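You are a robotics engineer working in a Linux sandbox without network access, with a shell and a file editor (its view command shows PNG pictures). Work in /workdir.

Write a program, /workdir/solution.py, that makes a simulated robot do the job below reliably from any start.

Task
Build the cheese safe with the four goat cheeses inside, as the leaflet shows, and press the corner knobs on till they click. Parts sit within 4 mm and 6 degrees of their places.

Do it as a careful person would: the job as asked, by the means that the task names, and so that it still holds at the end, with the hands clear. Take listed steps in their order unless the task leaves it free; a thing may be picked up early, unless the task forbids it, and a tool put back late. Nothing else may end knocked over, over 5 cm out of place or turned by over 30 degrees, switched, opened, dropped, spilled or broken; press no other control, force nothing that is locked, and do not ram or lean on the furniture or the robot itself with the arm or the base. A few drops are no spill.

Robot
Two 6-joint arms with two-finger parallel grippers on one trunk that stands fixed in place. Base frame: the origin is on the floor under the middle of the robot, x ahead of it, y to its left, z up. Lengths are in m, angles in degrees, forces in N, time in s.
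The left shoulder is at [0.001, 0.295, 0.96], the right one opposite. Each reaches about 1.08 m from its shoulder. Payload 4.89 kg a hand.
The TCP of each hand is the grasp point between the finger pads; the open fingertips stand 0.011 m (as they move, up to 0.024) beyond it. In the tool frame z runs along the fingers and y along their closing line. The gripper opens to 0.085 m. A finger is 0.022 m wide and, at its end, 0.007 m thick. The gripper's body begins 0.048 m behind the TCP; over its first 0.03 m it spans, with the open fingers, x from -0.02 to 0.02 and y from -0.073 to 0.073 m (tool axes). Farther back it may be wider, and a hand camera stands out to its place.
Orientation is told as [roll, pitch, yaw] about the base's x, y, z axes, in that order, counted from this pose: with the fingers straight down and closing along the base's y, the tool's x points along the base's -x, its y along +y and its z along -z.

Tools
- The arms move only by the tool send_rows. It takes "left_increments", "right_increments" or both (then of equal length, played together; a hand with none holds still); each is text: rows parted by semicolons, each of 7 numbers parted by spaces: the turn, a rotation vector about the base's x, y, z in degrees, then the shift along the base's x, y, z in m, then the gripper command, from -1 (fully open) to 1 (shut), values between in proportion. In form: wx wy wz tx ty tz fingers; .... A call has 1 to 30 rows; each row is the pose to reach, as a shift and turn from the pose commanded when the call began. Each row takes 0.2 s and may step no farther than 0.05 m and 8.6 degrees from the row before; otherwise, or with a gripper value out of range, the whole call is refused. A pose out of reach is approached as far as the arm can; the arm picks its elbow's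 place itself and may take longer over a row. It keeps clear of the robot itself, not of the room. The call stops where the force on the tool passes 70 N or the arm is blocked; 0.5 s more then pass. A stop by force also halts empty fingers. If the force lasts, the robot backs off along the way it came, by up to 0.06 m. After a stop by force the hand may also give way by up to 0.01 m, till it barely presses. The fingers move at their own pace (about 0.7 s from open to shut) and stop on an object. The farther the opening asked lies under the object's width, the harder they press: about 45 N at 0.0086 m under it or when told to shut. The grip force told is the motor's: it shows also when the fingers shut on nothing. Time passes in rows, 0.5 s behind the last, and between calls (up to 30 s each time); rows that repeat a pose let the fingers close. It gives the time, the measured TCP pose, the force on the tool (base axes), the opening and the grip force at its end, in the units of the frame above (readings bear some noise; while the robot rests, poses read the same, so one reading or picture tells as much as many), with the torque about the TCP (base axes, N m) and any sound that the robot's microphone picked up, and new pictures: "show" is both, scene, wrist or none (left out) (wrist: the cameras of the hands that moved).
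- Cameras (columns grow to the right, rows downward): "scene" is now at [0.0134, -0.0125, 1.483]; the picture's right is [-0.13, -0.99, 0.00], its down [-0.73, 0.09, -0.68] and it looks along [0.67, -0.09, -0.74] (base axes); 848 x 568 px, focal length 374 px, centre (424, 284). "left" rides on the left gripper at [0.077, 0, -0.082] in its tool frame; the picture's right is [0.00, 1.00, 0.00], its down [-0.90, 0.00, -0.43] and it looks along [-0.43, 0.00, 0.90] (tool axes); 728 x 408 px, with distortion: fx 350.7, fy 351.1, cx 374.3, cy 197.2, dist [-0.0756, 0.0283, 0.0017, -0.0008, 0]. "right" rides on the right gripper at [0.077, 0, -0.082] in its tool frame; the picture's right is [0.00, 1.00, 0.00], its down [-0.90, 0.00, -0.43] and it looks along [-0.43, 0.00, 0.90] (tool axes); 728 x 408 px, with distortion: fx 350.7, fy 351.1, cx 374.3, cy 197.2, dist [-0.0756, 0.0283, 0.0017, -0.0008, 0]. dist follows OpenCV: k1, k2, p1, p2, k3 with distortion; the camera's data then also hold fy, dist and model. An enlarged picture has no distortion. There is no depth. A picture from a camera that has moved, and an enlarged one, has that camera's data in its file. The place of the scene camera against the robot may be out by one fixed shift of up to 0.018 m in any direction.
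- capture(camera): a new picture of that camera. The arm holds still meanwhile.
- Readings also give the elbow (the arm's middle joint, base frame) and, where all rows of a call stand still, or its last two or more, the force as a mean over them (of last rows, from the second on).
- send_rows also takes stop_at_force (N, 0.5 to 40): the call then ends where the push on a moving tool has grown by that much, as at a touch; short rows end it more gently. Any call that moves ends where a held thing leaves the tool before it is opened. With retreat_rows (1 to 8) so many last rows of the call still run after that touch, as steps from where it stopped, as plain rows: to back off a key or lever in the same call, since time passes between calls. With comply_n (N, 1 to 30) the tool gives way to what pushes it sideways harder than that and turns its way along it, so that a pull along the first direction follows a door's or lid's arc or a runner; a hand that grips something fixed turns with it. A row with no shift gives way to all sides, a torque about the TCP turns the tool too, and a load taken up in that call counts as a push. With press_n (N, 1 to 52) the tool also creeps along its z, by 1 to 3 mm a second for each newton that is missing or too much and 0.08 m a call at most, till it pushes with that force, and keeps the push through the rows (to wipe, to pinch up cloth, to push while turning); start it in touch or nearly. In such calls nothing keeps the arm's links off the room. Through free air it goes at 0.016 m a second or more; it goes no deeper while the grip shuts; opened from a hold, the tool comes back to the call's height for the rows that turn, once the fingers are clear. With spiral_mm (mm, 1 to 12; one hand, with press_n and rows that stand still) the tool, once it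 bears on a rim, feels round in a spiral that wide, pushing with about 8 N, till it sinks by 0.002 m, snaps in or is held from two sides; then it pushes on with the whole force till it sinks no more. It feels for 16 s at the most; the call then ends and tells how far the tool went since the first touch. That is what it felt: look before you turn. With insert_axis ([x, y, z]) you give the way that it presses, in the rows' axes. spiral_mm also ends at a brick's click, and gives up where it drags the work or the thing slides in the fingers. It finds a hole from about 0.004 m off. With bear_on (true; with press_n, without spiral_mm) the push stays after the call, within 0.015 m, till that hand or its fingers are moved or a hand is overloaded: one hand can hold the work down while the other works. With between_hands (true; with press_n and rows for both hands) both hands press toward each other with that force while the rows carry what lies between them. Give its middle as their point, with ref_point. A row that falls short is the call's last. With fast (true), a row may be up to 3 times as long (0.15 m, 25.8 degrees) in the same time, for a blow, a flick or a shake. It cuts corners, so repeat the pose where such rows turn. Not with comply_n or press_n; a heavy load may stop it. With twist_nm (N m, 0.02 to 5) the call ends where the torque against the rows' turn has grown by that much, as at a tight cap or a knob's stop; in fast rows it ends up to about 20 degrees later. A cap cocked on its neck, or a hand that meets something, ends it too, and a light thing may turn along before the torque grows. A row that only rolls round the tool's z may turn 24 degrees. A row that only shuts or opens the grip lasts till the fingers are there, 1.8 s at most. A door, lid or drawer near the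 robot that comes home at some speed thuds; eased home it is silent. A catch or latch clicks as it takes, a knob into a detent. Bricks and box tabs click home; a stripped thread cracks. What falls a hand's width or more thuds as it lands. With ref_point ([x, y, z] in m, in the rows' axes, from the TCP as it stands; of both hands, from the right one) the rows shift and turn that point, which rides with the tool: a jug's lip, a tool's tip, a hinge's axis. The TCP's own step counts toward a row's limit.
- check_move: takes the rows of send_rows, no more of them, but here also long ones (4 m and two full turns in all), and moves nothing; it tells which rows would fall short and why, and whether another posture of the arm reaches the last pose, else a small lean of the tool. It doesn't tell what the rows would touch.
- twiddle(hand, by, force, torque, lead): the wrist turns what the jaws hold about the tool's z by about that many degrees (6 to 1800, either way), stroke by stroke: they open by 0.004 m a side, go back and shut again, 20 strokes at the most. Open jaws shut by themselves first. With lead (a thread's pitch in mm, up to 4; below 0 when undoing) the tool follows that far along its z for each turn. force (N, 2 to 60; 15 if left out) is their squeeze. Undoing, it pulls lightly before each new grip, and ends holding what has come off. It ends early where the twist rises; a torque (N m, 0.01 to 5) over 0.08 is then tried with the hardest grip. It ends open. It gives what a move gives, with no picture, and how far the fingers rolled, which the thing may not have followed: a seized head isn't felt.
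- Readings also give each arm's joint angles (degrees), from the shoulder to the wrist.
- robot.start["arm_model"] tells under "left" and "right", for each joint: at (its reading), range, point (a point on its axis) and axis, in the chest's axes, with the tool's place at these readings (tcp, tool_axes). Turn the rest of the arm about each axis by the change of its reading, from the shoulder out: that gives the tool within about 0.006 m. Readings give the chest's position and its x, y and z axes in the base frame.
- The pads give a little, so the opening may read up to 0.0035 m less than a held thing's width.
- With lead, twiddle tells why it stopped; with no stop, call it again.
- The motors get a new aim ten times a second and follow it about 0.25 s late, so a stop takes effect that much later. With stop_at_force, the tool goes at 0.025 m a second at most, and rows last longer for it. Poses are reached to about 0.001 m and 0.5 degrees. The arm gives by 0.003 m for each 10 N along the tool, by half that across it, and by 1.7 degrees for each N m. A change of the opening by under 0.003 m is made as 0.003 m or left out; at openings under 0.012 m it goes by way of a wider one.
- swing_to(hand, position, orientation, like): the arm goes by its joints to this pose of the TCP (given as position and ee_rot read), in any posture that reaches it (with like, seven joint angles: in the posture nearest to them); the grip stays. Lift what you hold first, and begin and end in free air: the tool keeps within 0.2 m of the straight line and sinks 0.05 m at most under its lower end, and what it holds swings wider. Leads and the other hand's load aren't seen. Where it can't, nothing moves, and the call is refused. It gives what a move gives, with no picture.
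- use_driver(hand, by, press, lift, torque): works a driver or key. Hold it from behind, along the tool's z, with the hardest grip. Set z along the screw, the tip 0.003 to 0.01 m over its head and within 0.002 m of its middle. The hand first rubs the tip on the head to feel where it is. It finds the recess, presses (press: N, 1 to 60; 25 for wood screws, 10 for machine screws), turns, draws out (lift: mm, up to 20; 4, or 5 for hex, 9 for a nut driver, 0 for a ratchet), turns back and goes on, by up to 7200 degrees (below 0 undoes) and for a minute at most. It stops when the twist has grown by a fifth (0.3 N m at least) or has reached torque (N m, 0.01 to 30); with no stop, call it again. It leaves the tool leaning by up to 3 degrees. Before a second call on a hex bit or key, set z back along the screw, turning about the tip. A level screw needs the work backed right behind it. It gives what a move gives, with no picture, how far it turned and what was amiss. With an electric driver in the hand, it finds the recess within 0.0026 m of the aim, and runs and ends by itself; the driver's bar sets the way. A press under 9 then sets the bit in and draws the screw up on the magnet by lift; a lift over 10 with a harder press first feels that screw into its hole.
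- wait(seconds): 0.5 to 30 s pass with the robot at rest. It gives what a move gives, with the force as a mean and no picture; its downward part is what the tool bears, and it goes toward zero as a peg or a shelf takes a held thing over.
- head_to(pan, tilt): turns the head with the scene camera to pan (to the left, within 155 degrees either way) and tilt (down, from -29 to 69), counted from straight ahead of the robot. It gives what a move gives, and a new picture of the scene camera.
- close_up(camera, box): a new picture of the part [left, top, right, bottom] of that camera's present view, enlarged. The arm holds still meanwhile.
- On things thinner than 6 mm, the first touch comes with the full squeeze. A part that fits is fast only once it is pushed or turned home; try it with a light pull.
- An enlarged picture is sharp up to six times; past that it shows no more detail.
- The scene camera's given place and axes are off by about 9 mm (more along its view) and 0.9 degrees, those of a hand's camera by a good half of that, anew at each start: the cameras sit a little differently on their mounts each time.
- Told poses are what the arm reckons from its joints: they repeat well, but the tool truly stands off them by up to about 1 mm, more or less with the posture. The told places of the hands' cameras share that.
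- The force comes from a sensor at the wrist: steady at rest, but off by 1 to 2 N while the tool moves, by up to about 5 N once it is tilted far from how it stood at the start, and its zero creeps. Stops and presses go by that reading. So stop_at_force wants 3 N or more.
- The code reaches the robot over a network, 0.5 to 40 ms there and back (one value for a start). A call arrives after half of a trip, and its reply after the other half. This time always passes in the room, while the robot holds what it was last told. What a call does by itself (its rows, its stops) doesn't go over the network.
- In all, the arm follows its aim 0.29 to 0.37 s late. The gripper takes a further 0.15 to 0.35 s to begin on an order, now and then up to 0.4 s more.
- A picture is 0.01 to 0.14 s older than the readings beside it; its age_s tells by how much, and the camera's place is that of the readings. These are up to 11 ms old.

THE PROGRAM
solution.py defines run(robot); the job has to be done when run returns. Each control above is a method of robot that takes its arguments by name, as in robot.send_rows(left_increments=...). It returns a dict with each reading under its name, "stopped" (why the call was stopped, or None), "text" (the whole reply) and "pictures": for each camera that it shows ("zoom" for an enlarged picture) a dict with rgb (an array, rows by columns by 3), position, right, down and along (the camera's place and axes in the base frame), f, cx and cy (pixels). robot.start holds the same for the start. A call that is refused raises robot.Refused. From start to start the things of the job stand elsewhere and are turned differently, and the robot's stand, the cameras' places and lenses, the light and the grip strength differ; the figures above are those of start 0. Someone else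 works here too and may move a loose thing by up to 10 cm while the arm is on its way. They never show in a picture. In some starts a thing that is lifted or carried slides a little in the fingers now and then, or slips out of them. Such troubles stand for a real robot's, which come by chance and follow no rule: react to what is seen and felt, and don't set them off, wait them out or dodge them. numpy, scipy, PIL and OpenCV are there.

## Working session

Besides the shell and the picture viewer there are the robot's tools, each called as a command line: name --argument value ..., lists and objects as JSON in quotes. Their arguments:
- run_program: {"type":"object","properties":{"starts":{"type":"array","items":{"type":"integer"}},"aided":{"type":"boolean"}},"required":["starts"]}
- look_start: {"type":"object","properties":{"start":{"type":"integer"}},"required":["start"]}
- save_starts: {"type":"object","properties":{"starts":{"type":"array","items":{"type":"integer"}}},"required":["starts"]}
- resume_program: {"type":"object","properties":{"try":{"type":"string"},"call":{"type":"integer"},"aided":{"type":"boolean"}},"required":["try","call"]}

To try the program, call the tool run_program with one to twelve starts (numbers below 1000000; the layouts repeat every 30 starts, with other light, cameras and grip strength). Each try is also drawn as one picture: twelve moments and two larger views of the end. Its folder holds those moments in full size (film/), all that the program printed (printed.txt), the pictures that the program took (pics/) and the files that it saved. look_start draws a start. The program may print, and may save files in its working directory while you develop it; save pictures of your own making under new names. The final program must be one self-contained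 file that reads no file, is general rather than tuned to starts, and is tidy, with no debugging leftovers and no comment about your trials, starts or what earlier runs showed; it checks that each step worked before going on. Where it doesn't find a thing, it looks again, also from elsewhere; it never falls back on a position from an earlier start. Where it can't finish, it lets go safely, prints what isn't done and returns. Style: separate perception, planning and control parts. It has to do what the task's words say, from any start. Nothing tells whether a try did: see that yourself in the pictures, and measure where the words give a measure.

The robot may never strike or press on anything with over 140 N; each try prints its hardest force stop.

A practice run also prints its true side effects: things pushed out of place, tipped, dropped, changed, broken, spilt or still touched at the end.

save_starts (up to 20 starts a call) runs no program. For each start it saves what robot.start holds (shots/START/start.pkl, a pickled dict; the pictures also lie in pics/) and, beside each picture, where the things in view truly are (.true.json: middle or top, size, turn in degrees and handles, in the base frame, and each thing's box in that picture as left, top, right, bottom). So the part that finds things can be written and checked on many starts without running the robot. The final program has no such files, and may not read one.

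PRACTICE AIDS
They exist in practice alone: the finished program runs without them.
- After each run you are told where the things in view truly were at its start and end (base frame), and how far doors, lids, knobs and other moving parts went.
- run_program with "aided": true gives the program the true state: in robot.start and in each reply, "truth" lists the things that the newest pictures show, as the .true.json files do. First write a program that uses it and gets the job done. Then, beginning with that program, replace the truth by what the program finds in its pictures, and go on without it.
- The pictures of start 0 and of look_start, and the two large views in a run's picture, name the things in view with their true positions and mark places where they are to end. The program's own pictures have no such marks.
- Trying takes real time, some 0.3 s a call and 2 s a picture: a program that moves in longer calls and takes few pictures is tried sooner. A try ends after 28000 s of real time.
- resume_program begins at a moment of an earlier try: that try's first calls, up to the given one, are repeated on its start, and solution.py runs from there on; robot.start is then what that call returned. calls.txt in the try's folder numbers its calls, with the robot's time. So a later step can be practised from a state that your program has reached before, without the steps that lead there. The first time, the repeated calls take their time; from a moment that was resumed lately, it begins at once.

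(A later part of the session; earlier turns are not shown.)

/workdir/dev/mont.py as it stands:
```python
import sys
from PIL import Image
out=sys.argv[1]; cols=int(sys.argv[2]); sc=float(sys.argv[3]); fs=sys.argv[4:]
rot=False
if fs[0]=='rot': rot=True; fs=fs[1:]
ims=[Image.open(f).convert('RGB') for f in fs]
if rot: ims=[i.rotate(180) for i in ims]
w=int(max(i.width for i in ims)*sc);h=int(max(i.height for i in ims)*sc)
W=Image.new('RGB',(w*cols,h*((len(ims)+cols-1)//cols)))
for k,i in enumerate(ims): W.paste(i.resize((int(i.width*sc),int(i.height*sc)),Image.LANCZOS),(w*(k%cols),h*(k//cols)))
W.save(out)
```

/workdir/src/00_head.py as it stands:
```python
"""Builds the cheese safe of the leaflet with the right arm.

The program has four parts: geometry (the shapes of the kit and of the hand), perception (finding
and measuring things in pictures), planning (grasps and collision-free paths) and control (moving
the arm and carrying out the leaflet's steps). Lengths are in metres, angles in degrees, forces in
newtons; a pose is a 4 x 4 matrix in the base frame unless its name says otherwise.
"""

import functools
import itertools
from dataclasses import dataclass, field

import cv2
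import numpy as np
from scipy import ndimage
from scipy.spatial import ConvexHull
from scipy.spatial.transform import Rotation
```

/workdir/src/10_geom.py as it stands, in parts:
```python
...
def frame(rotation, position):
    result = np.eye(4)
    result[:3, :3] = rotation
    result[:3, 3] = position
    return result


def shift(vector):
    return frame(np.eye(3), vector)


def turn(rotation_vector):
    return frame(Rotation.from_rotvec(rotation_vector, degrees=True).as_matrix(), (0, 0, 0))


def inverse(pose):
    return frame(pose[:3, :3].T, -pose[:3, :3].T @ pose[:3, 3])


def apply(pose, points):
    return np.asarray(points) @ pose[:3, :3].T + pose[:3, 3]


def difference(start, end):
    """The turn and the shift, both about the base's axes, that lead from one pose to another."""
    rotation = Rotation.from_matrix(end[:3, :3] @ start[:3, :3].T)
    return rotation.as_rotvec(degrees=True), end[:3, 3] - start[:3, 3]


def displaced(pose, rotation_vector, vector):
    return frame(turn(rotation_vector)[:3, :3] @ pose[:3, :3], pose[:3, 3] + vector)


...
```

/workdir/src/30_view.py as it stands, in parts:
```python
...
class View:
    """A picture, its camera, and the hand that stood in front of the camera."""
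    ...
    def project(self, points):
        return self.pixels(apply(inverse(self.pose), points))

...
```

View /workdir/view/m1.png

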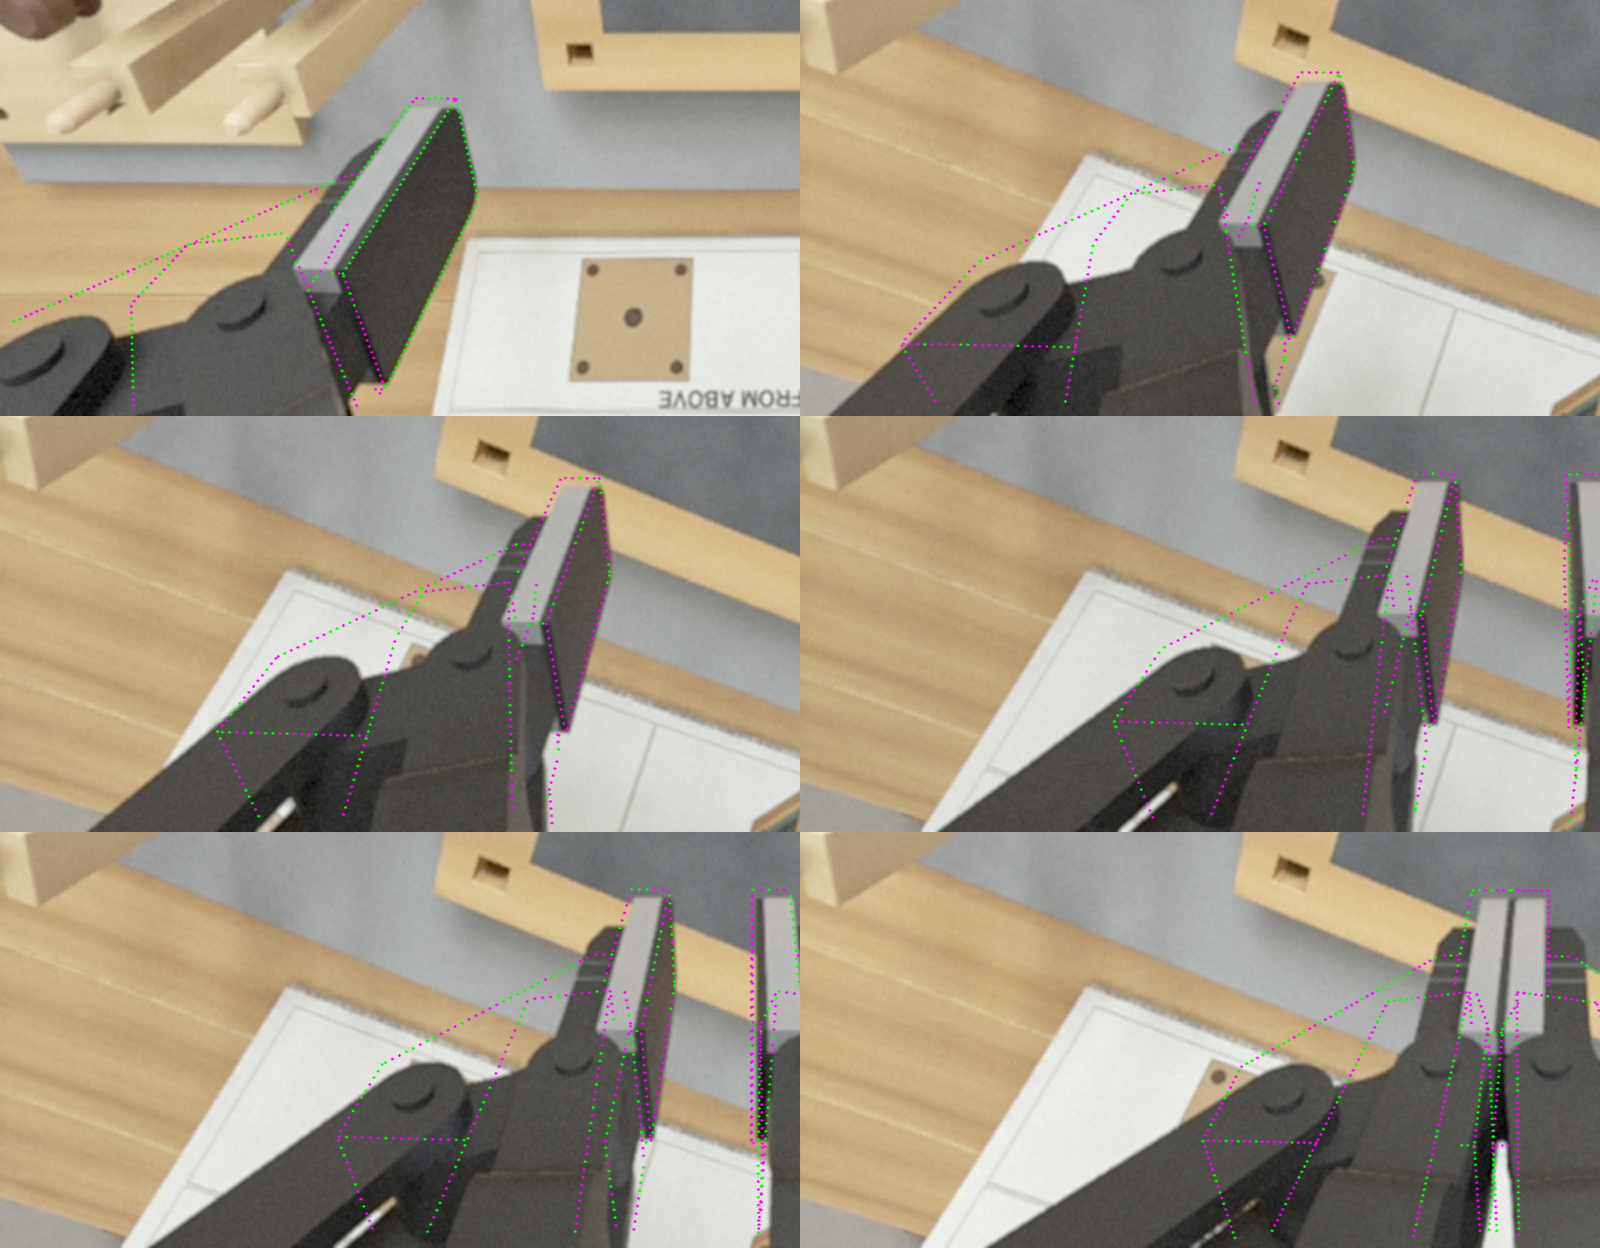

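View /workdir/view/m2.png

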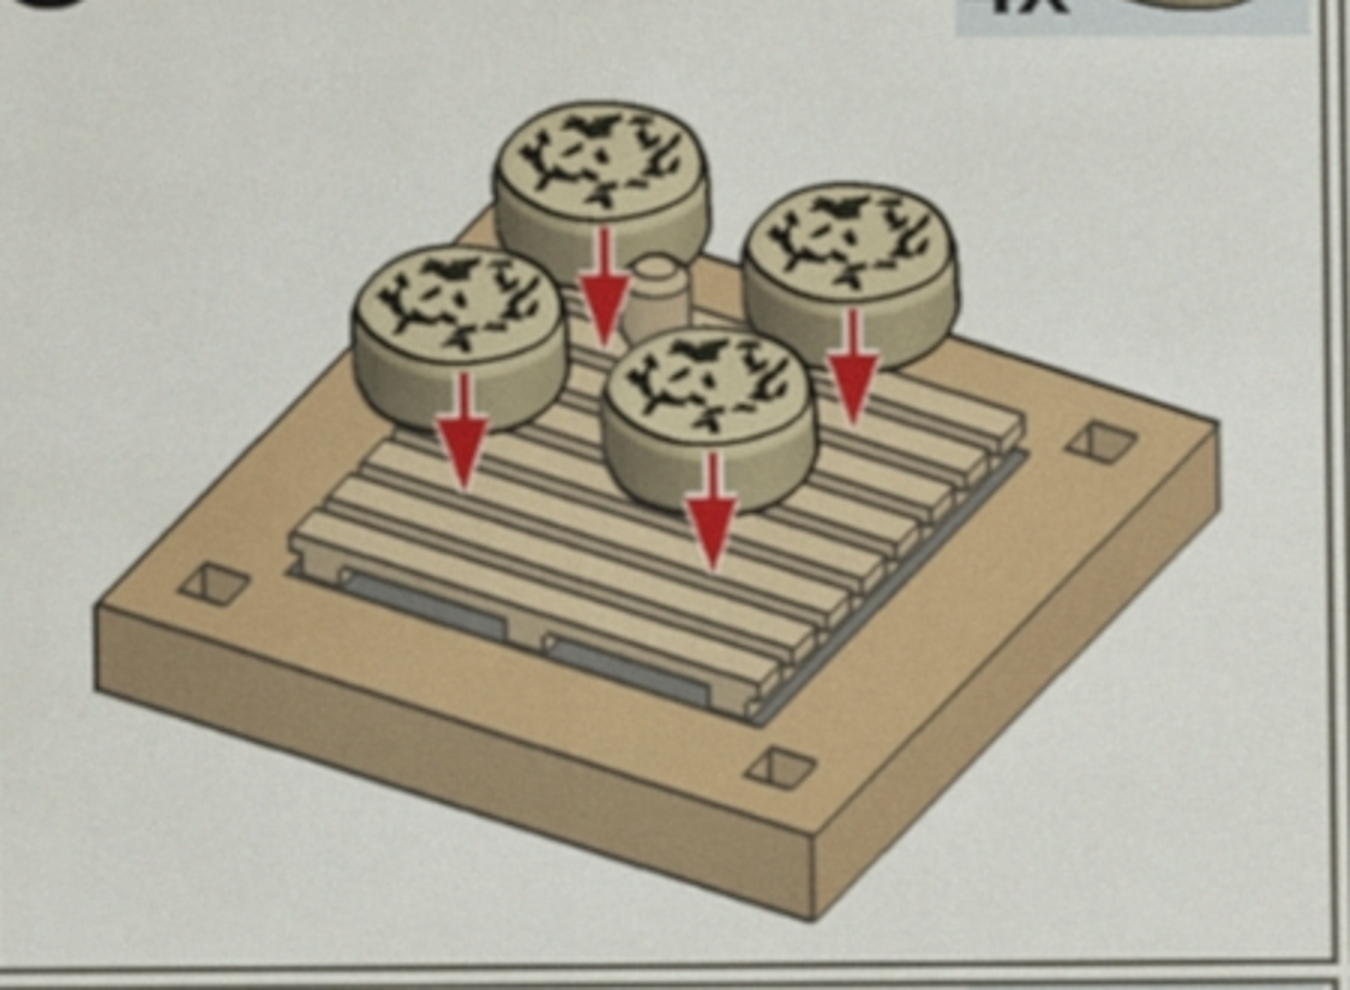

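```bash
cd /workdir; cat > dev/rig.py <<'E'
import pickle,time
from PIL import Image
np.set_printoptions(precision=4,suppress=True,linewidth=200)
DOWN=turn([0,180,0])
def gcmd(w): return float(np.clip(1-2*w/0.085,-1,1))
def tip(w): return 0.011+np.sqrt(0.0575**2-(w/2-0.0055)**2)-0.044
class Rig:
    def __init__(s,robot,h='right',w=0.085):
        s.r=robot; s.h=h; s.last=robot.start; s.w=w; s.cmd=s.pose()
    def pose(s): return frame(Rotation.from_euler('xyz',s.last[s.h+'_ee_rot'],degrees=True).as_matrix(),s.last[s.h+'_position'])@DOWN
    def go(s,*Ts,w=None,step=0.045,rstep=8.4,hold=0,tag='',**kw):
        if w is not None: s.w=w
        rows=[];A=s.cmd
        for B in Ts or [s.cmd]:
            r,d=difference(A,B); n=int(max(1,np.ceil(np.linalg.norm(d)/step),np.ceil(np.linalg.norm(r)/rstep)))
            rows+=[displaced(A,r*(i+1)/n,d*(i+1)/n) for i in range(n)]; A=B
        rows+=[A]*hold
        while rows:
            ch,rows=rows[:30],rows[30:]
            txt=';'.join(' '.join('%.5f'%x for x in [*np.concatenate(difference(s.cmd,T)),gcmd(s.w)]) for T in ch)
            t0=time.time();ts=s.last['t']; s.last=L=s.r.send_rows(**{s.h+'_increments':txt},**kw); s.cmd=ch[-1]
            r,d=difference(s.cmd,s.pose()); h=s.h
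            ex=[l for l in L['text'].split('\n') if not l.startswith(('left_','right_','chest','head','t:','right joints','left joints'))]
            print('%s %.0f/%.1f e'%(tag,time.time()-t0,L['t']-ts),(d*1000).round(1),r.round(1),'F',L[h+'_ft_force'],'M',L[h+'_moment'],'w',L[h+'_gripper_width'],L[h+'_gripper_force'],'el',L[h+'_joint angles'][3],L['stopped'] or '',ex or '')
            if L['stopped'] or 'press_n' in kw or np.linalg.norm(d)>0.005: s.cmd=s.pose(); break
        return s.last
    def save(s,name,pic,r):
        pic=dict(pic); pic['tool']=s.pose(); pic['truth']=r.get('truth'); pic['width']=s.last['right_gripper_width']
        pickle.dump(pic,open(name+'.pkl','wb')); Image.fromarray(pic['rgb']).save(name+'.png'); return pic
    def cap(s,name,cam='right'):
        r=s.r.capture(camera=cam); return s.save(name,r['pictures'][cam],r)
    def zoom(s,name,box,cam='right'):
        r=s.r.close_up(camera=cam,box=[int(b) for b in box]); return s.save(name,r['pictures']['zoom'],r)
    def zoomat(s,name,P,w=122,cam='right'):
        if cam=='scene': v=View(s.scene)
        else:
            v=View(s.r.start['pictures']['right'] if 'right' in s.r.start.get('pictures',{}) else CAM0); v.told=s.pose()@frame(np.array([[0,-.9033,-.429],[1,0,0],[0,-.429,.9033]]),[0.0775,0.0069,-0.0865])
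        c=v.project(np.array([P]))[0];W,H=v.size;h=w*H/W
        l=np.clip(c[0]-w/2,0,W-w);t=np.clip(c[1]-h/2,0,H-h)
        return s.zoom(name,[l,t,l+w,t+h],cam)
CAM0=dict(rgb=np.zeros((408,728,3)),right=X,down=Y,along=Z,position=Z,f=350.7,cx=374.3,cy=197.2,dist=[-0.0756, 0.0283, 0.0017, -0.0008, 0])
F=shift([0.8273,-0.2665,0.7425])@turn([0,0,-44.87])
def G(u,v,z,yaw,tilt=0):
    "tool pose; yaw in the base frame"
    return shift(apply(F,[u,v,z]))@turn([0,0,yaw+0.13])@turn([0,-tilt,0])@DOWN
def up(T,h): return shift([0,0,h])@T
def truth(r,name):
    for t in r.get('truth') or []:
        if name in t['name']: print('    T',t['name'],apply(inverse(shift([0.829,-0.267,0.742])@turn([0,0,-45])),t['centre']),t['yaw'],t['tilt'],t['size'])
E
cat > dev/e5.py <<'E'
def run(robot):
    l=Rig(robot,'left'); l.go(shift([0.45,0.35,1.1])@DOWN)
    g=Rig(robot); r=robot.capture(camera='scene'); g.scene=r['pictures']['scene']; print(list(r.keys()))
    g.zoomat('grip',g.pose()[:3,3]+[-0.02,0,0.06],200,'scene')
    # rack
    A=G(-0.3,0.1058,0.069,45); B=G(0,0,0.069+0.0305,45)
    g.go(G(-0.1,-0.05,0.25,45),up(A,0.16),up(A,0.06),w=0.04,tag='to rack'); g.cap('rack_pre')
    g.go(A,step=0.02); g.go(w=0,tag='grip'); g.go(up(A,0.06),up(B,0.03),up(B,0.008)); g.cap('rack_held')
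    g.go(up(B,-0.004),stop_at_force=4,tag='down'); print((g.pose()[:3,3]-B[:3,3])*1000)
    g.go(w=0.04,tag='open'); g.go(up(B,0.12),w=0.07); truth(g.cap('rack_done'),'rack')
    # cheeses
    for i,(u,yaw,tilt,pu,pv) in enumerate([(0.15,45,0,-1,1),(0.23,45,0,1,-1),(0.31,0,15,1,1),(0.39,0,27,-1,-1)]):
        z=0.004+tip(0.05)*np.cos(np.radians(tilt))+0.011*np.sin(np.radians(tilt))
        back=np.array([-1,0,0])*np.tan(np.radians(tilt))*(z-0.012)
        A=shift(back)@G(u+0.0005,-0.1045,z,yaw,tilt); B=shift(back)@G(pu*0.033,pv*0.033,z+0.0415,yaw,tilt)
        g.go(G(0.02,-0.15,0.17,yaw,tilt),shift([-0.03,-0.03,0.07])@A,up(A,0.045),w=0.07,tag='to cheese'); g.cap('ch%d_pre'%i)
        if i==3: g.zoomat('roofknob',apply(F,[0.34,0.05,0.02]),130); g.zoomat('chside',apply(F,[0.39,-0.105,0.011]),220)
        g.go(A,step=0.02)
        for w in [[0.053,0.050,0.047],[0.048],[0.046],[0.0]][i]: g.go(w=w,tag='grip %.3f'%w)
        g.go(up(A,0.05),G(0.05,-0.13,0.14,yaw,tilt),up(B,0.06),up(B,0.008),tag='carry'); g.cap('ch%d_held'%i)
        g.go(up(B,-0.004),stop_at_force=3,tag='down'); print((g.pose()[:3,3]-B[:3,3])*1000)
        g.go(w=0.06,tag='open'); g.go(up(B,0.10))
    truth(g.cap('ch_done'),'cheese')
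    # posts
    for i,(u,v,yaw,tilt,dy,pu,pv) in enumerate([(0.145,0.0256,45,0,-90,-1,1),(0.145,-0.0349,45,0,-180,1,1),(0.2005,-0.0347,-45,12,0,-1,-1),(0.2005,0.0258,-45,15,90,1,-1)]):
        back=np.tan(np.radians(tilt))*0.008
        A=G(u,v,0.131,yaw,tilt)@shift([back,0,0]); B=G(pu*0.075,pv*0.075,0.131+0.014,yaw+dy,tilt)@shift([back,0,0])
        g.go(G(0.05,0,0.215,yaw,tilt),up(A,0.055),w=0.036,tag='to post'); g.cap('post%d_pre'%i)
        g.go(A,step=0.02); g.go(w=0,tag='grip'); g.go(up(A,0.03),step=0.015,tag='lift')
        if i==0: g.zoomat('tenon',apply(F,[u,v,0.04]),140,'scene')
        mid=G(0.105,v,0.131+0.075,yaw,tilt) if i<2 else G(0.14,-0.01,0.131+0.075,yaw,tilt)
        if i==1: g.go(mid,G(0.105,0.02,0.2,yaw+dy/2,tilt),up(B,0.04),up(B,0.022),tag='carry')
        elif i==3: g.go(mid,G(0.13,-0.06,0.2,yaw+dy,tilt),up(B,0.04),up(B,0.022),tag='carry')
        else: g.go(mid,G(0.07,pv*0.03,0.131+0.085,yaw+dy/2,tilt),G(pu*0.075,pv*0.075,0.131+0.085,yaw+dy,tilt),up(B,0.022),tag='carry')
        g.cap('post%d_held'%i); g.zoomat('post%d_heldz'%i,apply(F,[pu*0.075,pv*0.075,0.045]),160)
        g.go(up(B,-0.003),stop_at_force=8,tag='insert'); print((g.pose()[:3,3]-B[:3,3])*1000)
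        g.go(w=0.036,tag='open'); g.go(up(B,0.06)); truth(g.cap('post%d_done'%i),'post')
E
cat src/00_head.py src/10_geom.py src/30_view.py dev/rig.py dev/e5.py > solution.py
```

```text
(no output)
```

run_program --starts '[0]' --aided true

```text
start 0: the program ran to its end; ended at 140 s after 103 calls; force stops 0; side effects: none; picture: runs/007_start0/film.png
truly, at the start (base frame, m): cheese safe floor middle [0.829, -0.267, 0.757], turned -45.0 degrees; drying rack middle [0.691, 0.019, 0.776], turned -45.0 degrees; goat cheese middle [0.861, -0.448, 0.753], turned -45.0 degrees; goat cheese middle [0.917, -0.504, 0.753], turned -45.0 degrees; goat cheese middle [0.974, -0.561, 0.753], turned -45.0 degrees; goat cheese middle [1.03, -0.617, 0.753], turned -45.0 degrees; grooved post middle [0.906, -0.395, 0.82], turned -45.0 degrees; grooved post middle [0.945, -0.433, 0.82], turned -45.0 degrees; grooved post middle [0.949, -0.352, 0.82], turned -45.0 degrees; grooved post middle [0.988, -0.391, 0.82], turned -45.0 degrees; gauze panel middle [0.489, -0.016, 0.801], turned 45.0 degrees; gauze panel middle [0.529, -0.055, 0.801], turned 45.0 degrees; gauze panel middle [0.569, -0.095, 0.801], turned 45.0 degrees; front panel middle [0.612, -0.138, 0.801], turned 45.0 degrees; safe roof middle [1.105, -0.472, 0.762], turned -45.0 degrees; corner knob middle [0.614, -0.206, 0.753], turned -45.0 degrees
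truly, at the end (base frame, m): cheese safe floor middle [0.829, -0.267, 0.757], turned -45.0 degrees; drying rack middle [0.827, -0.267, 0.806], turned -45.0 degrees; goat cheese middle [0.827, -0.22, 0.794], turned -45.0 degrees; goat cheese middle [0.827, -0.313, 0.794], turned -45.0 degrees; goat cheese middle [0.874, -0.268, 0.794], turned -45.0 degrees; goat cheese middle [0.781, -0.268, 0.794], turned -45.0 degrees; grooved post middle [0.993, -0.209, 0.76], turned 135.0 degrees; grooved post middle [0.722, -0.267, 0.831], turned -45.0 degrees; grooved post middle [0.829, -0.161, 0.831], turned -135.0 degrees; grooved post middle [0.828, -0.373, 0.831], turned 45.0 degrees; gauze panel middle [0.489, -0.016, 0.801], turned 45.0 degrees; gauze panel middle [0.529, -0.055, 0.801], turned 45.0 degrees; gauze panel middle [0.569, -0.095, 0.801], turned 45.0 degrees; front panel middle [0.606, -0.143, 0.801], turned 45.0 degrees; safe roof middle [1.104, -0.472, 0.762], turned -45.0 degrees; corner knob middle [0.614, -0.206, 0.753], turned -45.0 degrees
89] -135.0 0 [0.02, 0.02, 0.157]
    T grooved post [0.2001 0.0247 0.078 ] -45.0 0 [0.02, 0.02, 0.157]
to post 8/3.9 e [ 0.7 -0.3 -0.7] [ 0.1  0.1 -0.3] F [0.2, 0.9, 0.5] M [-0.11, 0.06, -0.02] w 0.0359 0.0 el 41.7  
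 3/1.5 e [ 0.6 -0.3 -0.4] [ 0.   0.  -0.4] F [-0.4, 0.8, 0.9] M [-0.08, -0.03, 0.0] w 0.0359 0.1 el 46.2  
grip 6/1.3 e [ 0.6 -0.3 -0.4] [ 0.   0.  -0.4] F [0.0, 0.8, 1.3] M [-0.07, 0.03, 0.0] w 0.02 44.2 el 46.2  
lift 7/1.3 e [ 0.7 -0.6 -0.3] [ 0.   0.  -0.4] F [0.2, 0.8, -0.1] M [-0.1, 0.03, -0.02] w 0.02 44.4 el 44.0  
carry 14/2.7 e [ 0.3 -0.3  0.3] [-0.1 -0.1 -0.4] F [-0.5, 1.0, -0.1] M [-0.14, -0.06, -0.01] w 0.02 45.1 el 92.2  
insert 10/2.0 e [ 0.8 -0.1  0.4] [-0.  -0.4 -0.4] F [1.9, 0.6, 0.9] M [-0.03, -0.23, 0.01] w 0.02 45.1 el 93.9  
[ 0.8445 -0.1328 -2.6465]
open 5/1.3 e [ 0.5 -0.1 -0.8] [ 0.1  0.1 -0.3] F [-0.2, 0.7, -0.2] M [-0.1, -0.03, 0.0] w 0.0359 0.0 el 93.5  
 3/1.1 e [ 0.5 -0.2 -0.8] [ 0.1  0.  -0.3] F [-0.2, 0.4, -0.5] M [-0.05, -0.04, -0.01] w 0.0359 0.0 el 89.7  
    T grooved post [0.075 0.157 0.018] 135.0 106 [0.02, 0.02, 0.157]
    T grooved post [-0.0757 -0.0757  0.089 ] -45.0 0 [0.02, 0.02, 0.157]
    T grooved post [-0.075  0.075  0.089] -135.0 0 [0.02, 0.02, 0.157]
    T grooved post [0.2001 0.0247 0.078 ] -45.0 0 [0.02, 0.02, 0.157]
to post 6/2.5 e [-0.  -0.4 -0.5] [ 0.1  0.1 -0.5] F [0.4, 1.1, -0.3] M [-0.15, 0.03, -0.02] w 0.0363 0.0 el 24.4  
 4/1.5 e [ 0.4 -0.4 -0.1] [ 0.   0.  -0.5] F [-0.4, 0.8, 0.8] M [-0.08, -0.03, 0.0] w 0.0359 0.1 el 30.8  
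grip 6/1.3 e [ 0.4 -0.4 -0. ] [ 0.   0.  -0.5] F [-0.3, 0.6, 1.3] M [-0.09, -0.01, 0.0] w 0.02 44.8 el 30.7  
lift 8/1.3 e [ 0.4 -0.5 -0.5] [ 0.   0.  -0.5] F [0.3, 0.6, -0.8] M [-0.09, 0.02, -0.03] w 0.02 44.5 el 27.9  
carry 18/3.9 e [ 0.  -0.2  0.1] [ 0.1 -0.  -0.3] F [-0.3, -0.2, -1.0] M [0.07, -0.06, 0.01] w 0.02 44.6 el 78.5  
insert 11/2.0 e [ 1.3 -0.4 -0. ] [ 0.1 -0.3 -0.4] F [2.0, 0.6, 0.4] M [-0.02, -0.2, 0.0] w 0.02 44.6 el 80.0  
[ 1.3201 -0.3668 -3.0452]
open 5/1.3 e [ 0.3 -0.3 -0.1] [ 0.2  0.2 -0.4] F [0.4, 0.5, -0.6] M [-0.05, 0.03, 0.02] w 0.0359 0.0 el 79.7  
 3/1.1 e [ 0.6 -0.1 -0.4] [ 0.1  0.1 -0.4] F [-0.3, 0.6, -1.1] M [-0.05, -0.07, -0.02] w 0.0359 0.0 el 75.8  
    T grooved post [0.075 0.157 0.018] 135.0 106 [0.02, 0.02, 0.157]
    T grooved post [-0.0757 -0.0757  0.089 ] -45.0 0 [0.02, 0.02, 0.157]
    T grooved post [-0.075  0.075  0.089] -135.0 0 [0.02, 0.02, 0.157]
    T grooved post [ 0.0742 -0.0757  0.089 ] 45.0 0 [0.02, 0.02, 0.157]
```

```bash
cd /workdir; cat $(ls -d runs/* | tail -1)/printed.txt | cut -c1-300
```

```text
 5/2.3 e [-0.2 -0.3 -0.3] [-0.2 -0.   0.1] F [-0.1, 0.4, -0.1] M [-0.04, -0.02, -0.02] w 0.0851 0.0 el 110.0  
['stopped', 'text', 'taken', 'truth', 'pictures']
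to rack 11/6.9 e [-0.   0.2  0.5] [0.1 0.1 0.1] F [0.4, 0.5, 0.3] M [-0.07, 0.04, 0.02] w 0.04 0.0 el 68.8  
 4/1.7 e [ 0.2  0.3 -0.1] [0.1 0.1 0.1] F [-0.1, 0.2, 0.1] M [0.0, -0.02, 0.0] w 0.04 0.1 el 71.5  
grip 7/1.5 e [ 0.2  0.3 -0.1] [ 0.  -0.   0.1] F [0.0, 0.0, 0.3] M [-0.01, -0.03, 0.0] w 0.0155 45.2 el 71.5  
 12/2.8 e [-0.4 -0.2  0.1] [0.1 0.1 0.1] F [0.6, 0.5, -0.5] M [-0.08, 0.08, 0.0] w 0.0155 44.9 el 66.4  
down 6/1.6 e [-0.1 -0.1  3.5] [ 0.  -0.   0.1] F [0.1, 0.4, 0.5] M [-0.08, -0.06, -0.01] w 0.0155 44.6 el 66.8 stopped in row 1 (right hand): the force on the tool changed by as much as was asked; the commanded pose now lies on the row's line, as far along as the tool got ["stopped in row 1 (right h
[-0.1 -0.1 -0.5]
open 6/1.3 e [0. 0. 0.] [0. 0. 0.] F [0.0, 0.2, 0.1] M [-0.01, -0.02, 0.0] w 0.04 0.1 el 66.8  
 4/1.3 e [-0.3  0.  -0.1] [0.  0.  0.1] F [0.4, 0.6, -0.6] M [-0.1, 0.05, -0.02] w 0.0699 0.1 el 58.4  
    T drying rack [-0.0014 -0.0014  0.064 ] -45.0 0 [0.124, 0.124, 0.069]
to cheese 8/2.8 e [-0.   0.   0.2] [-0.   0.1  0.1] F [0.7, 0.5, 0.0] M [-0.08, 0.1, -0.01] w 0.0699 0.0 el 63.1  
 4/1.5 e [0.1 0.1 0.5] [ 0.  -0.   0.1] F [0.2, 0.2, -0.1] M [-0.03, 0.01, 0.01] w 0.0699 0.0 el 64.5  
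grip 0.053 2/1.3 e [0.1 0.1 0.3] [ 0.  -0.   0.1] F [-0.2, 0.4, 0.4] M [-0.05, -0.03, 0.01] w 0.0533 0.0 el 64.5  
grip 0.050 4/1.6 e [0.1 0.1 0.3] [ 0.  -0.   0.1] F [0.1, 0.2, 0.4] M [-0.03, 0.0, 0.0] w 0.05 0.1 el 64.5  
grip 0.047 7/1.6 e [0.1 0.1 0.5] [ 0.  -0.   0.1] F [0.0, 0.3, 0.7] M [-0.04, -0.02, 0.0] w 0.0496 7.6 el 64.4  
carry 13/3.1 e [0.3 0.2 0.5] [0.1 0.1 0.1] F [0.4, 0.2, -0.3] M [-0.04, 0.05, 0.01] w 0.0496 7.8 el 65.0  
down 7/1.5 e [0.3 0.2 3.7] [ 0.  -0.   0.1] F [0.0, 0.6, 0.7] M [-0.07, -0.02, 0.02] w 0.0496 7.9 el 65.4 stopped in row 1 (right hand): the force on the tool changed by as much as was asked; the commanded pose now lies on the row's line, as far along as the tool got ["stopped in row 1 (right hand):
[ 0.3059  0.2311 -0.2925]
open 6/1.3 e [0.  0.  0.1] [0. 0. 0.] F [0.3, 0.4, 0.3] M [-0.07, 0.03, 0.02] w 0.0599 0.0 el 65.4  
 5/1.3 e [-0.1  0.1  0.2] [ 0.1 -0.1  0.1] F [0.2, 0.5, 0.2] M [-0.07, 0.01, -0.02] w 0.0599 0.0 el 60.0  
to cheese 8/3.1 e [-0.6 -0.  -0.2] [-0.   0.1  0.1] F [0.8, 0.3, 0.0] M [-0.05, 0.09, 0.0] w 0.0699 0.1 el 44.5  
 3/1.5 e [-0.3  0.1 -0.4] [ 0.  -0.   0.1] F [0.6, 0.6, 0.7] M [-0.08, 0.07, 0.0] w 0.0699 0.0 el 46.1  
grip 0.048 7/1.3 e [-0.2 -0.  -0.4] [ 0.1 -0.1  0.1] F [1.0, 0.4, 1.1] M [-0.07, 0.1, 0.01] w 0.0496 5.5 el 46.2  
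carry 13/3.1 e [-0.2  0.6  0. ] [0.1 0.1 0.1] F [-0.1, 0.5, -0.4] M [-0.06, -0.01, 0.01] w 0.0496 5.3 el 69.8  
down 7/1.5 e [-0.4  0.5  2.9] [ 0.1 -0.1  0.1] F [0.4, 0.5, 0.4] M [-0.05, 0.06, 0.01] w 0.0496 4.9 el 70.1 stopped in row 1 (right hand): the force on the tool changed by as much as was asked; the commanded pose now lies on the row's line, as far along as the tool got ["stopped in row 1 (right hand
[-0.4059  0.4689 -1.0925]
open 6/1.3 e [0. 0. 0.] [0. 0. 0.] F [0.6, 0.6, 0.1] M [-0.09, 0.09, 0.01] w 0.0599 0.1 el 70.1  
 3/1.3 e [ 0.1 -0.4  0.3] [ 0.1 -0.1  0.1] F [-0.1, 0.5, 0.3] M [-0.07, -0.01, -0.02] w 0.0599 0.0 el 64.8  
to cheese 10/3.7 e [ 0.3 -0.1  0.1] [ 0.1  0.2 -0.2] F [0.4, 0.7, -0.8] M [-0.08, 0.03, 0.0] w 0.0699 0.0 el 45.2  
 4/1.4 e [ 0.1 -0.5 -0.1] [ 0.1  0.1 -0.2] F [-0.1, 0.8, -0.2] M [-0.11, -0.02, 0.01] w 0.0699 0.1 el 46.2  
grip 0.046 6/1.5 e [ 0.1 -0.5 -0.1] [ 0.1  0.  -0.2] F [-0.2, 0.8, 0.0] M [-0.07, -0.05, 0.01] w 0.0496 11.2 el 46.2  
carry 14/3.5 e [ 0.  -0.2  0.3] [ 0.1  0.1 -0.2] F [0.1, 0.6, -0.5] M [-0.1, 0.01, 0.01] w 0.0496 11.4 el 72.7  
down 7/1.5 e [ 0.2 -0.4  2.8] [ 0.1  0.  -0.2] F [-0.2, 1.3, 0.9] M [-0.17, -0.11, -0.02] w 0.0496 11.0 el 73.0 stopped in row 1 (right hand): the force on the tool changed by as much as was asked; the commanded pose now lies on the row's line, as far along as the tool got ["stopped in row 1 (right 
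[ 0.2095 -0.4059 -1.2208]
open 5/1.3 e [-0.1  0.   0. ] [0. 0. 0.] F [-0.1, 1.3, 0.0] M [-0.18, -0.02, -0.03] w 0.0607 0.0 el 73.0  
 3/1.3 e [-0.3 -0.1 -0.3] [ 0.1  0.  -0.2] F [0.0, 0.7, -0.8] M [-0.09, -0.03, -0.02] w 0.0607 0.0 el 69.1  
to cheese 9/3.9 e [-0.1  0.1  0.4] [-0.1  0.2 -0.1] F [-0.5, 0.5, -0.6] M [-0.06, -0.13, -0.01] w 0.0707 0.0 el 37.0  
 3/1.8 e [-0.1  0.3  0.5] [-0.1  0.1 -0.1] F [-0.3, 0.9, -0.1] M [-0.1, -0.06, -0.01] w 0.0707 0.0 el 37.3  
grip 0.000 9/2.2 e [-0.2  0.4  0.5] [-0.2  0.1 -0.1] F [-0.2, 1.0, -0.3] M [-0.13, -0.04, -0.03] w 0.0492 43.8 el 37.3  
carry 12/3.7 e [ 0.2 -0.2  0. ] [-0.1  0.1 -0.1] F [-0.8, 0.6, -1.0] M [-0.07, -0.13, -0.01] w 0.0492 43.7 el 101.1  
down 6/1.5 e [-0.1 -0.1  3.9] [-0.2  0.1 -0.1] F [-0.3, 0.9, 1.2] M [-0.16, -0.08, -0.03] w 0.0492 43.7 el 101.2 stopped in row 1 (right hand): the force on the tool changed by as much as was asked; the commanded pose now lies on the row's line, as far along as the tool got ["stopped in row 1 (right
[-0.087  -0.0941 -0.0875]
open 7/1.5 e [ 0.  -0.1  0. ] [0. 0. 0.] F [-0.8, 1.1, 0.3] M [-0.12, -0.09, -0.03] w 0.0603 0.1 el 101.2  
 3/1.3 e [-0.3  0.  -0.1] [-0.2  0.1 -0.1] F [-0.6, 0.8, -0.8] M [-0.09, -0.12, -0.04] w 0.0603 0.0 el 98.7  
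    T cheese safe floor [ 0.    -0.     0.015] -45.0 0 [0.19, 0.19, 0.03]
    T goat cheese [-0.0339  0.0325  0.052 ] -45.0 0 [0.05, 0.05, 0.022]
    T goat cheese [ 0.0311 -0.0339  0.052 ] -45.0 0 [0.05, 0.05, 0.022]
    T goat cheese [0.0325 0.0311 0.052 ] -45.0 0 [0.05, 0.05, 0.022]
    T goat cheese [-0.0332 -0.0346  0.052 ] -45.0 0 [0.05, 0.05, 0.022]
to post 8/2.9 e [-0.4  0.4  0.5] [ 0.  -0.   0.1] F [0.4, 0.3, 0.3] M [-0.05, 0.05, 0.0] w 0.0363 0.0 el 16.8  
 4/1.4 e [-0.3  0.1  0.3] [ 0.  -0.   0.1] F [0.3, 0.8, 0.4] M [-0.11, 0.02, -0.01] w 0.0363 0.1 el 26.3  
grip 7/1.5 e [-0.2  0.1  0.3] [-0.1 -0.1  0.1] F [0.2, 0.3, 0.7] M [-0.1, -0.03, -0.01] w 0.02 44.7 el 26.4  
lift 7/1.3 e [-0.3  0.1 -0.1] [ 0.  -0.   0.1] F [0.3, 0.0, -0.2] M [0.01, 0.04, -0.02] w 0.02 44.5 el 22.0  
carry 18/4.2 e [-0.1 -0.1 -0.2] [ 0.3 -0.1  0.3] F [0.4, 0.2, -0.2] M [-0.04, 0.05, 0.0] w 0.02 44.8 el 55.4  
insert 10/2.0 e [0.6 0.2 0.7] [ 0.3 -0.4  0.3] F [1.3, 0.4, 0.9] M [0.01, -0.12, 0.0] w 0.02 44.0 el 57.4  
[ 0.6407  0.2343 -2.3   ]
open 5/1.3 e [-0.1 -0.1  0.1] [0.1 0.  0.3] F [0.1, 0.5, 0.0] M [-0.08, 0.02, 0.0] w 0.0359 0.2 el 57.1  
 3/1.1 e [-0.3 -0.1  0.2] [ 0.1 -0.1  0.3] F [0.1, 0.8, 0.0] M [-0.11, 0.02, -0.02] w 0.0359 0.0 el 51.9  
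    T grooved post [ 0.145  -0.0361  0.078 ] -45.0 0 [0.02, 0.02, 0.157]
    T grooved post [ 0.1994 -0.0354  0.078 ] -45.0 0 [0.02, 0.02, 0.157]
    T grooved post [-0.075  0.075  0.089] -135.0 0 [0.02, 0.02, 0.157]
    T grooved post [0.2001 0.0247 0.078 ] -45.0 0 [0.02, 0.02, 0.157]
to post 8/3.7 e [-0.3 -0.1 -0.1] [ 0.3  0.3 -0.1] F [0.1, 0.6, -0.6] M [-0.1, 0.01, -0.01] w 0.0359 0.1 el 40.9  
 4/1.5 e [ 0.2  0.  -0.3] [-0.   0.1 -0.1] F [0.4, 0.2, 0.1] M [-0.02, 0.06, 0.0] w 0.0359 0.0 el 46.0  
grip 7/1.5 e [ 0.2  0.  -0.3] [-0.   0.1 -0. ] F [0.7, 0.5, 0.1] M [-0.07, 0.07, 0.0] w 0.02 44.6 el 46.1  
lift 6/1.3 e [-0.   0.   0.2] [ 0.1  0.1 -0.1] F [0.3, 0.3, -1.2] M [-0.03, 0.04, -0.01] w 0.02 44.6 el 43.6  
carry 25/5.7 e [-0.3  0.8  0.5] [-0.3 -0.   0.3] F [0.0, 0.2, 0.4] M [-0.03, 0.0, 0.0] w 0.02 45.3 el 23.5  
insert 9/1.7 e [-0.5  0.6 19. ] [-0.2 -0.1  0.4] F [-0.6, 0.6, 1.1] M [-0.07, -0.01, 0.01] w 0.02 45.1 el 24.8 stopped in row 1 (right hand): the force on the tool changed by as much as was asked; the commanded pose now lies on the row's line, as far along as the tool got ["stopped in row 1 (right h
[-0.4657  0.5593 16.    ]
open 7/1.3 e [ 0.   0.  -0.1] [-0.1  0.1 -0.5] F [0.1, 0.4, 0.0] M [-0.05, 0.02, 0.0] w 0.0359 0.1 el 24.8  
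 5/0.9 e [ 0.  -0.7 -0.8] [-0.3 -0.1 -0.1] F [-0.2, 0.2, -0.2] M [-0.02, -0.02, -0.01] w 0.0359 0.1 el 15.7  
    T grooved post [0.075 0.157 0.018] 135.0 106 [0.02, 0.02, 0.157]
    T grooved post [ 0.1994 -0.0354  0.078 ] -45.0 0 [0.02, 0.02, 0.157]
    T grooved post [-0.075  0.075  0.089] -135.0 0 [0.02, 0.02, 0.157]
    T grooved post [0.2001 0.0247 0.078 ] -45.0 0 [0.02, 0.02, 0.157]
to post 8/3.9 e [ 0.7 -0.3 -0.7] [ 0.1  0.1 -0.3] F [0.2, 0.9, 0.5] M [-0.11, 0.06, -0.02] w 0.0359 0.0 el 41.7  
 3/1.5 e [ 0.6 -0.3 -0.4] [ 0.   0.  -0.4] F [-0.4, 0.8, 0.9] M [-0.08, -0.03, 0.0] w 0.0359 0.1 el 46.2  
grip 6/1.3 e [ 0.6 -0.3 -0.4] [ 0.   0.  -0.4] F [0.0, 0.8, 1.3] M [-0.07, 0.03, 0.0] w 0.02 44.2 el 46.2  
lift 7/1.3 e [ 0.7 -0.6 -0.3] [ 0.   0.  -0.4] F [0.2, 0.8, -0.1] M [-0.1, 0.03, -0.02] w 0.02 44.4 el 44.0  
carry 14/2.7 e [ 0.3 -0.3  0.3] [-0.1 -0.1 -0.4] F [-0.5, 1.0, -0.1] M [-0.14, -0.06, -0.01] w 0.02 45.1 el 92.2  
insert 10/2.0 e [ 0.8 -0.1  0.4] [-0.  -0.4 -0.4] F [1.9, 0.6, 0.9] M [-0.03, -0.23, 0.01] w 0.02 45.1 el 93.9  
[ 0.8445 -0.1328 -2.6465]
open 5/1.3 e [ 0.5 -0.1 -0.8] [ 0.1  0.1 -0.3] F [-0.2, 0.7, -0.2] M [-0.1, -0.03, 0.0] w 0.0359 0.0 el 93.5  
 3/1.1 e [ 0.5 -0.2 -0.8] [ 0.1  0.  -0.3] F [-0.2, 0.4, -0.5] M [-0.05, -0.04, -0.01] w 0.0359 0.0 el 89.7  
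    T grooved post [0.075 0.157 0.018] 135.0 106 [0.02, 0.02, 0.157]
    T grooved post [-0.0757 -0.0757  0.089 ] -45.0 0 [0.02, 0.02, 0.157]
    T grooved post [-0.075  0.075  0.089] -135.0 0 [0.02, 0.02, 0.157]
    T grooved post [0.2001 0.0247 0.078 ] -45.0 0 [0.02, 0.02, 0.157]
to post 6/2.5 e [-0.  -0.4 -0.5] [ 0.1  0.1 -0.5] F [0.4, 1.1, -0.3] M [-0.15, 0.03, -0.02] w 0.0363 0.0 el 24.4  
 4/1.5 e [ 0.4 -0.4 -0.1] [ 0.   0.  -0.5] F [-0.4, 0.8, 0.8] M [-0.08, -0.03, 0.0] w 0.0359 0.1 el 30.8  
grip 6/1.3 e [ 0.4 -0.4 -0. ] [ 0.   0.  -0.5] F [-0.3, 0.6, 1.3] M [-0.09, -0.01, 0.0] w 0.02 44.8 el 30.7  
lift 8/1.3 e [ 0.4 -0.5 -0.5] [ 0.   0.  -0.5] F [0.3, 0.6, -0.8] M [-0.09, 0.02, -0.03] w 0.02 44.5 el 27.9  
carry 18/3.9 e [ 0.  -0.2  0.1] [ 0.1 -0.  -0.3] F [-0.3, -0.2, -1.0] M [0.07, -0.06, 0.01] w 0.02 44.6 el 78.5  
insert 11/2.0 e [ 1.3 -0.4 -0. ] [ 0.1 -0.3 -0.4] F [2.0, 0.6, 0.4] M [-0.02, -0.2, 0.0] w 0.02 44.6 el 80.0  
[ 1.3201 -0.3668 -3.0452]
open 5/1.3 e [ 0.3 -0.3 -0.1] [ 0.2  0.2 -0.4] F [0.4, 0.5, -0.6] M [-0.05, 0.03, 0.02] w 0.0359 0.0 el 79.7  
 3/1.1 e [ 0.6 -0.1 -0.4] [ 0.1  0.1 -0.4] F [-0.3, 0.6, -1.1] M [-0.05, -0.07, -0.02] w 0.0359 0.0 el 75.8  
    T grooved post [0.075 0.157 0.018] 135.0 106 [0.02, 0.02, 0.157]
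    T grooved post [-0.0757 -0.0757  0.089 ] -45.0 0 [0.02, 0.02, 0.157]
    T grooved post [-0.075  0.075  0.089] -135.0 0 [0.02, 0.02, 0.157]
    T grooved post [ 0.0742 -0.0757  0.089 ] 45.0 0 [0.02, 0.02, 0.157]
```

```bash
cd /workdir; R=runs/007_start0; python3 dev/mont.py view/m1.png 2 1 $R/post{0,1,2}_held.png $R/post1_heldz.png $R/rack_held.png $R/ch2_held.png $R/roofknob.png $R/chside.png; python3 dev/mont.py view/m2.png 2 0.9 $R/grip.png $R/tenon.png
```

```text
(no output)
```

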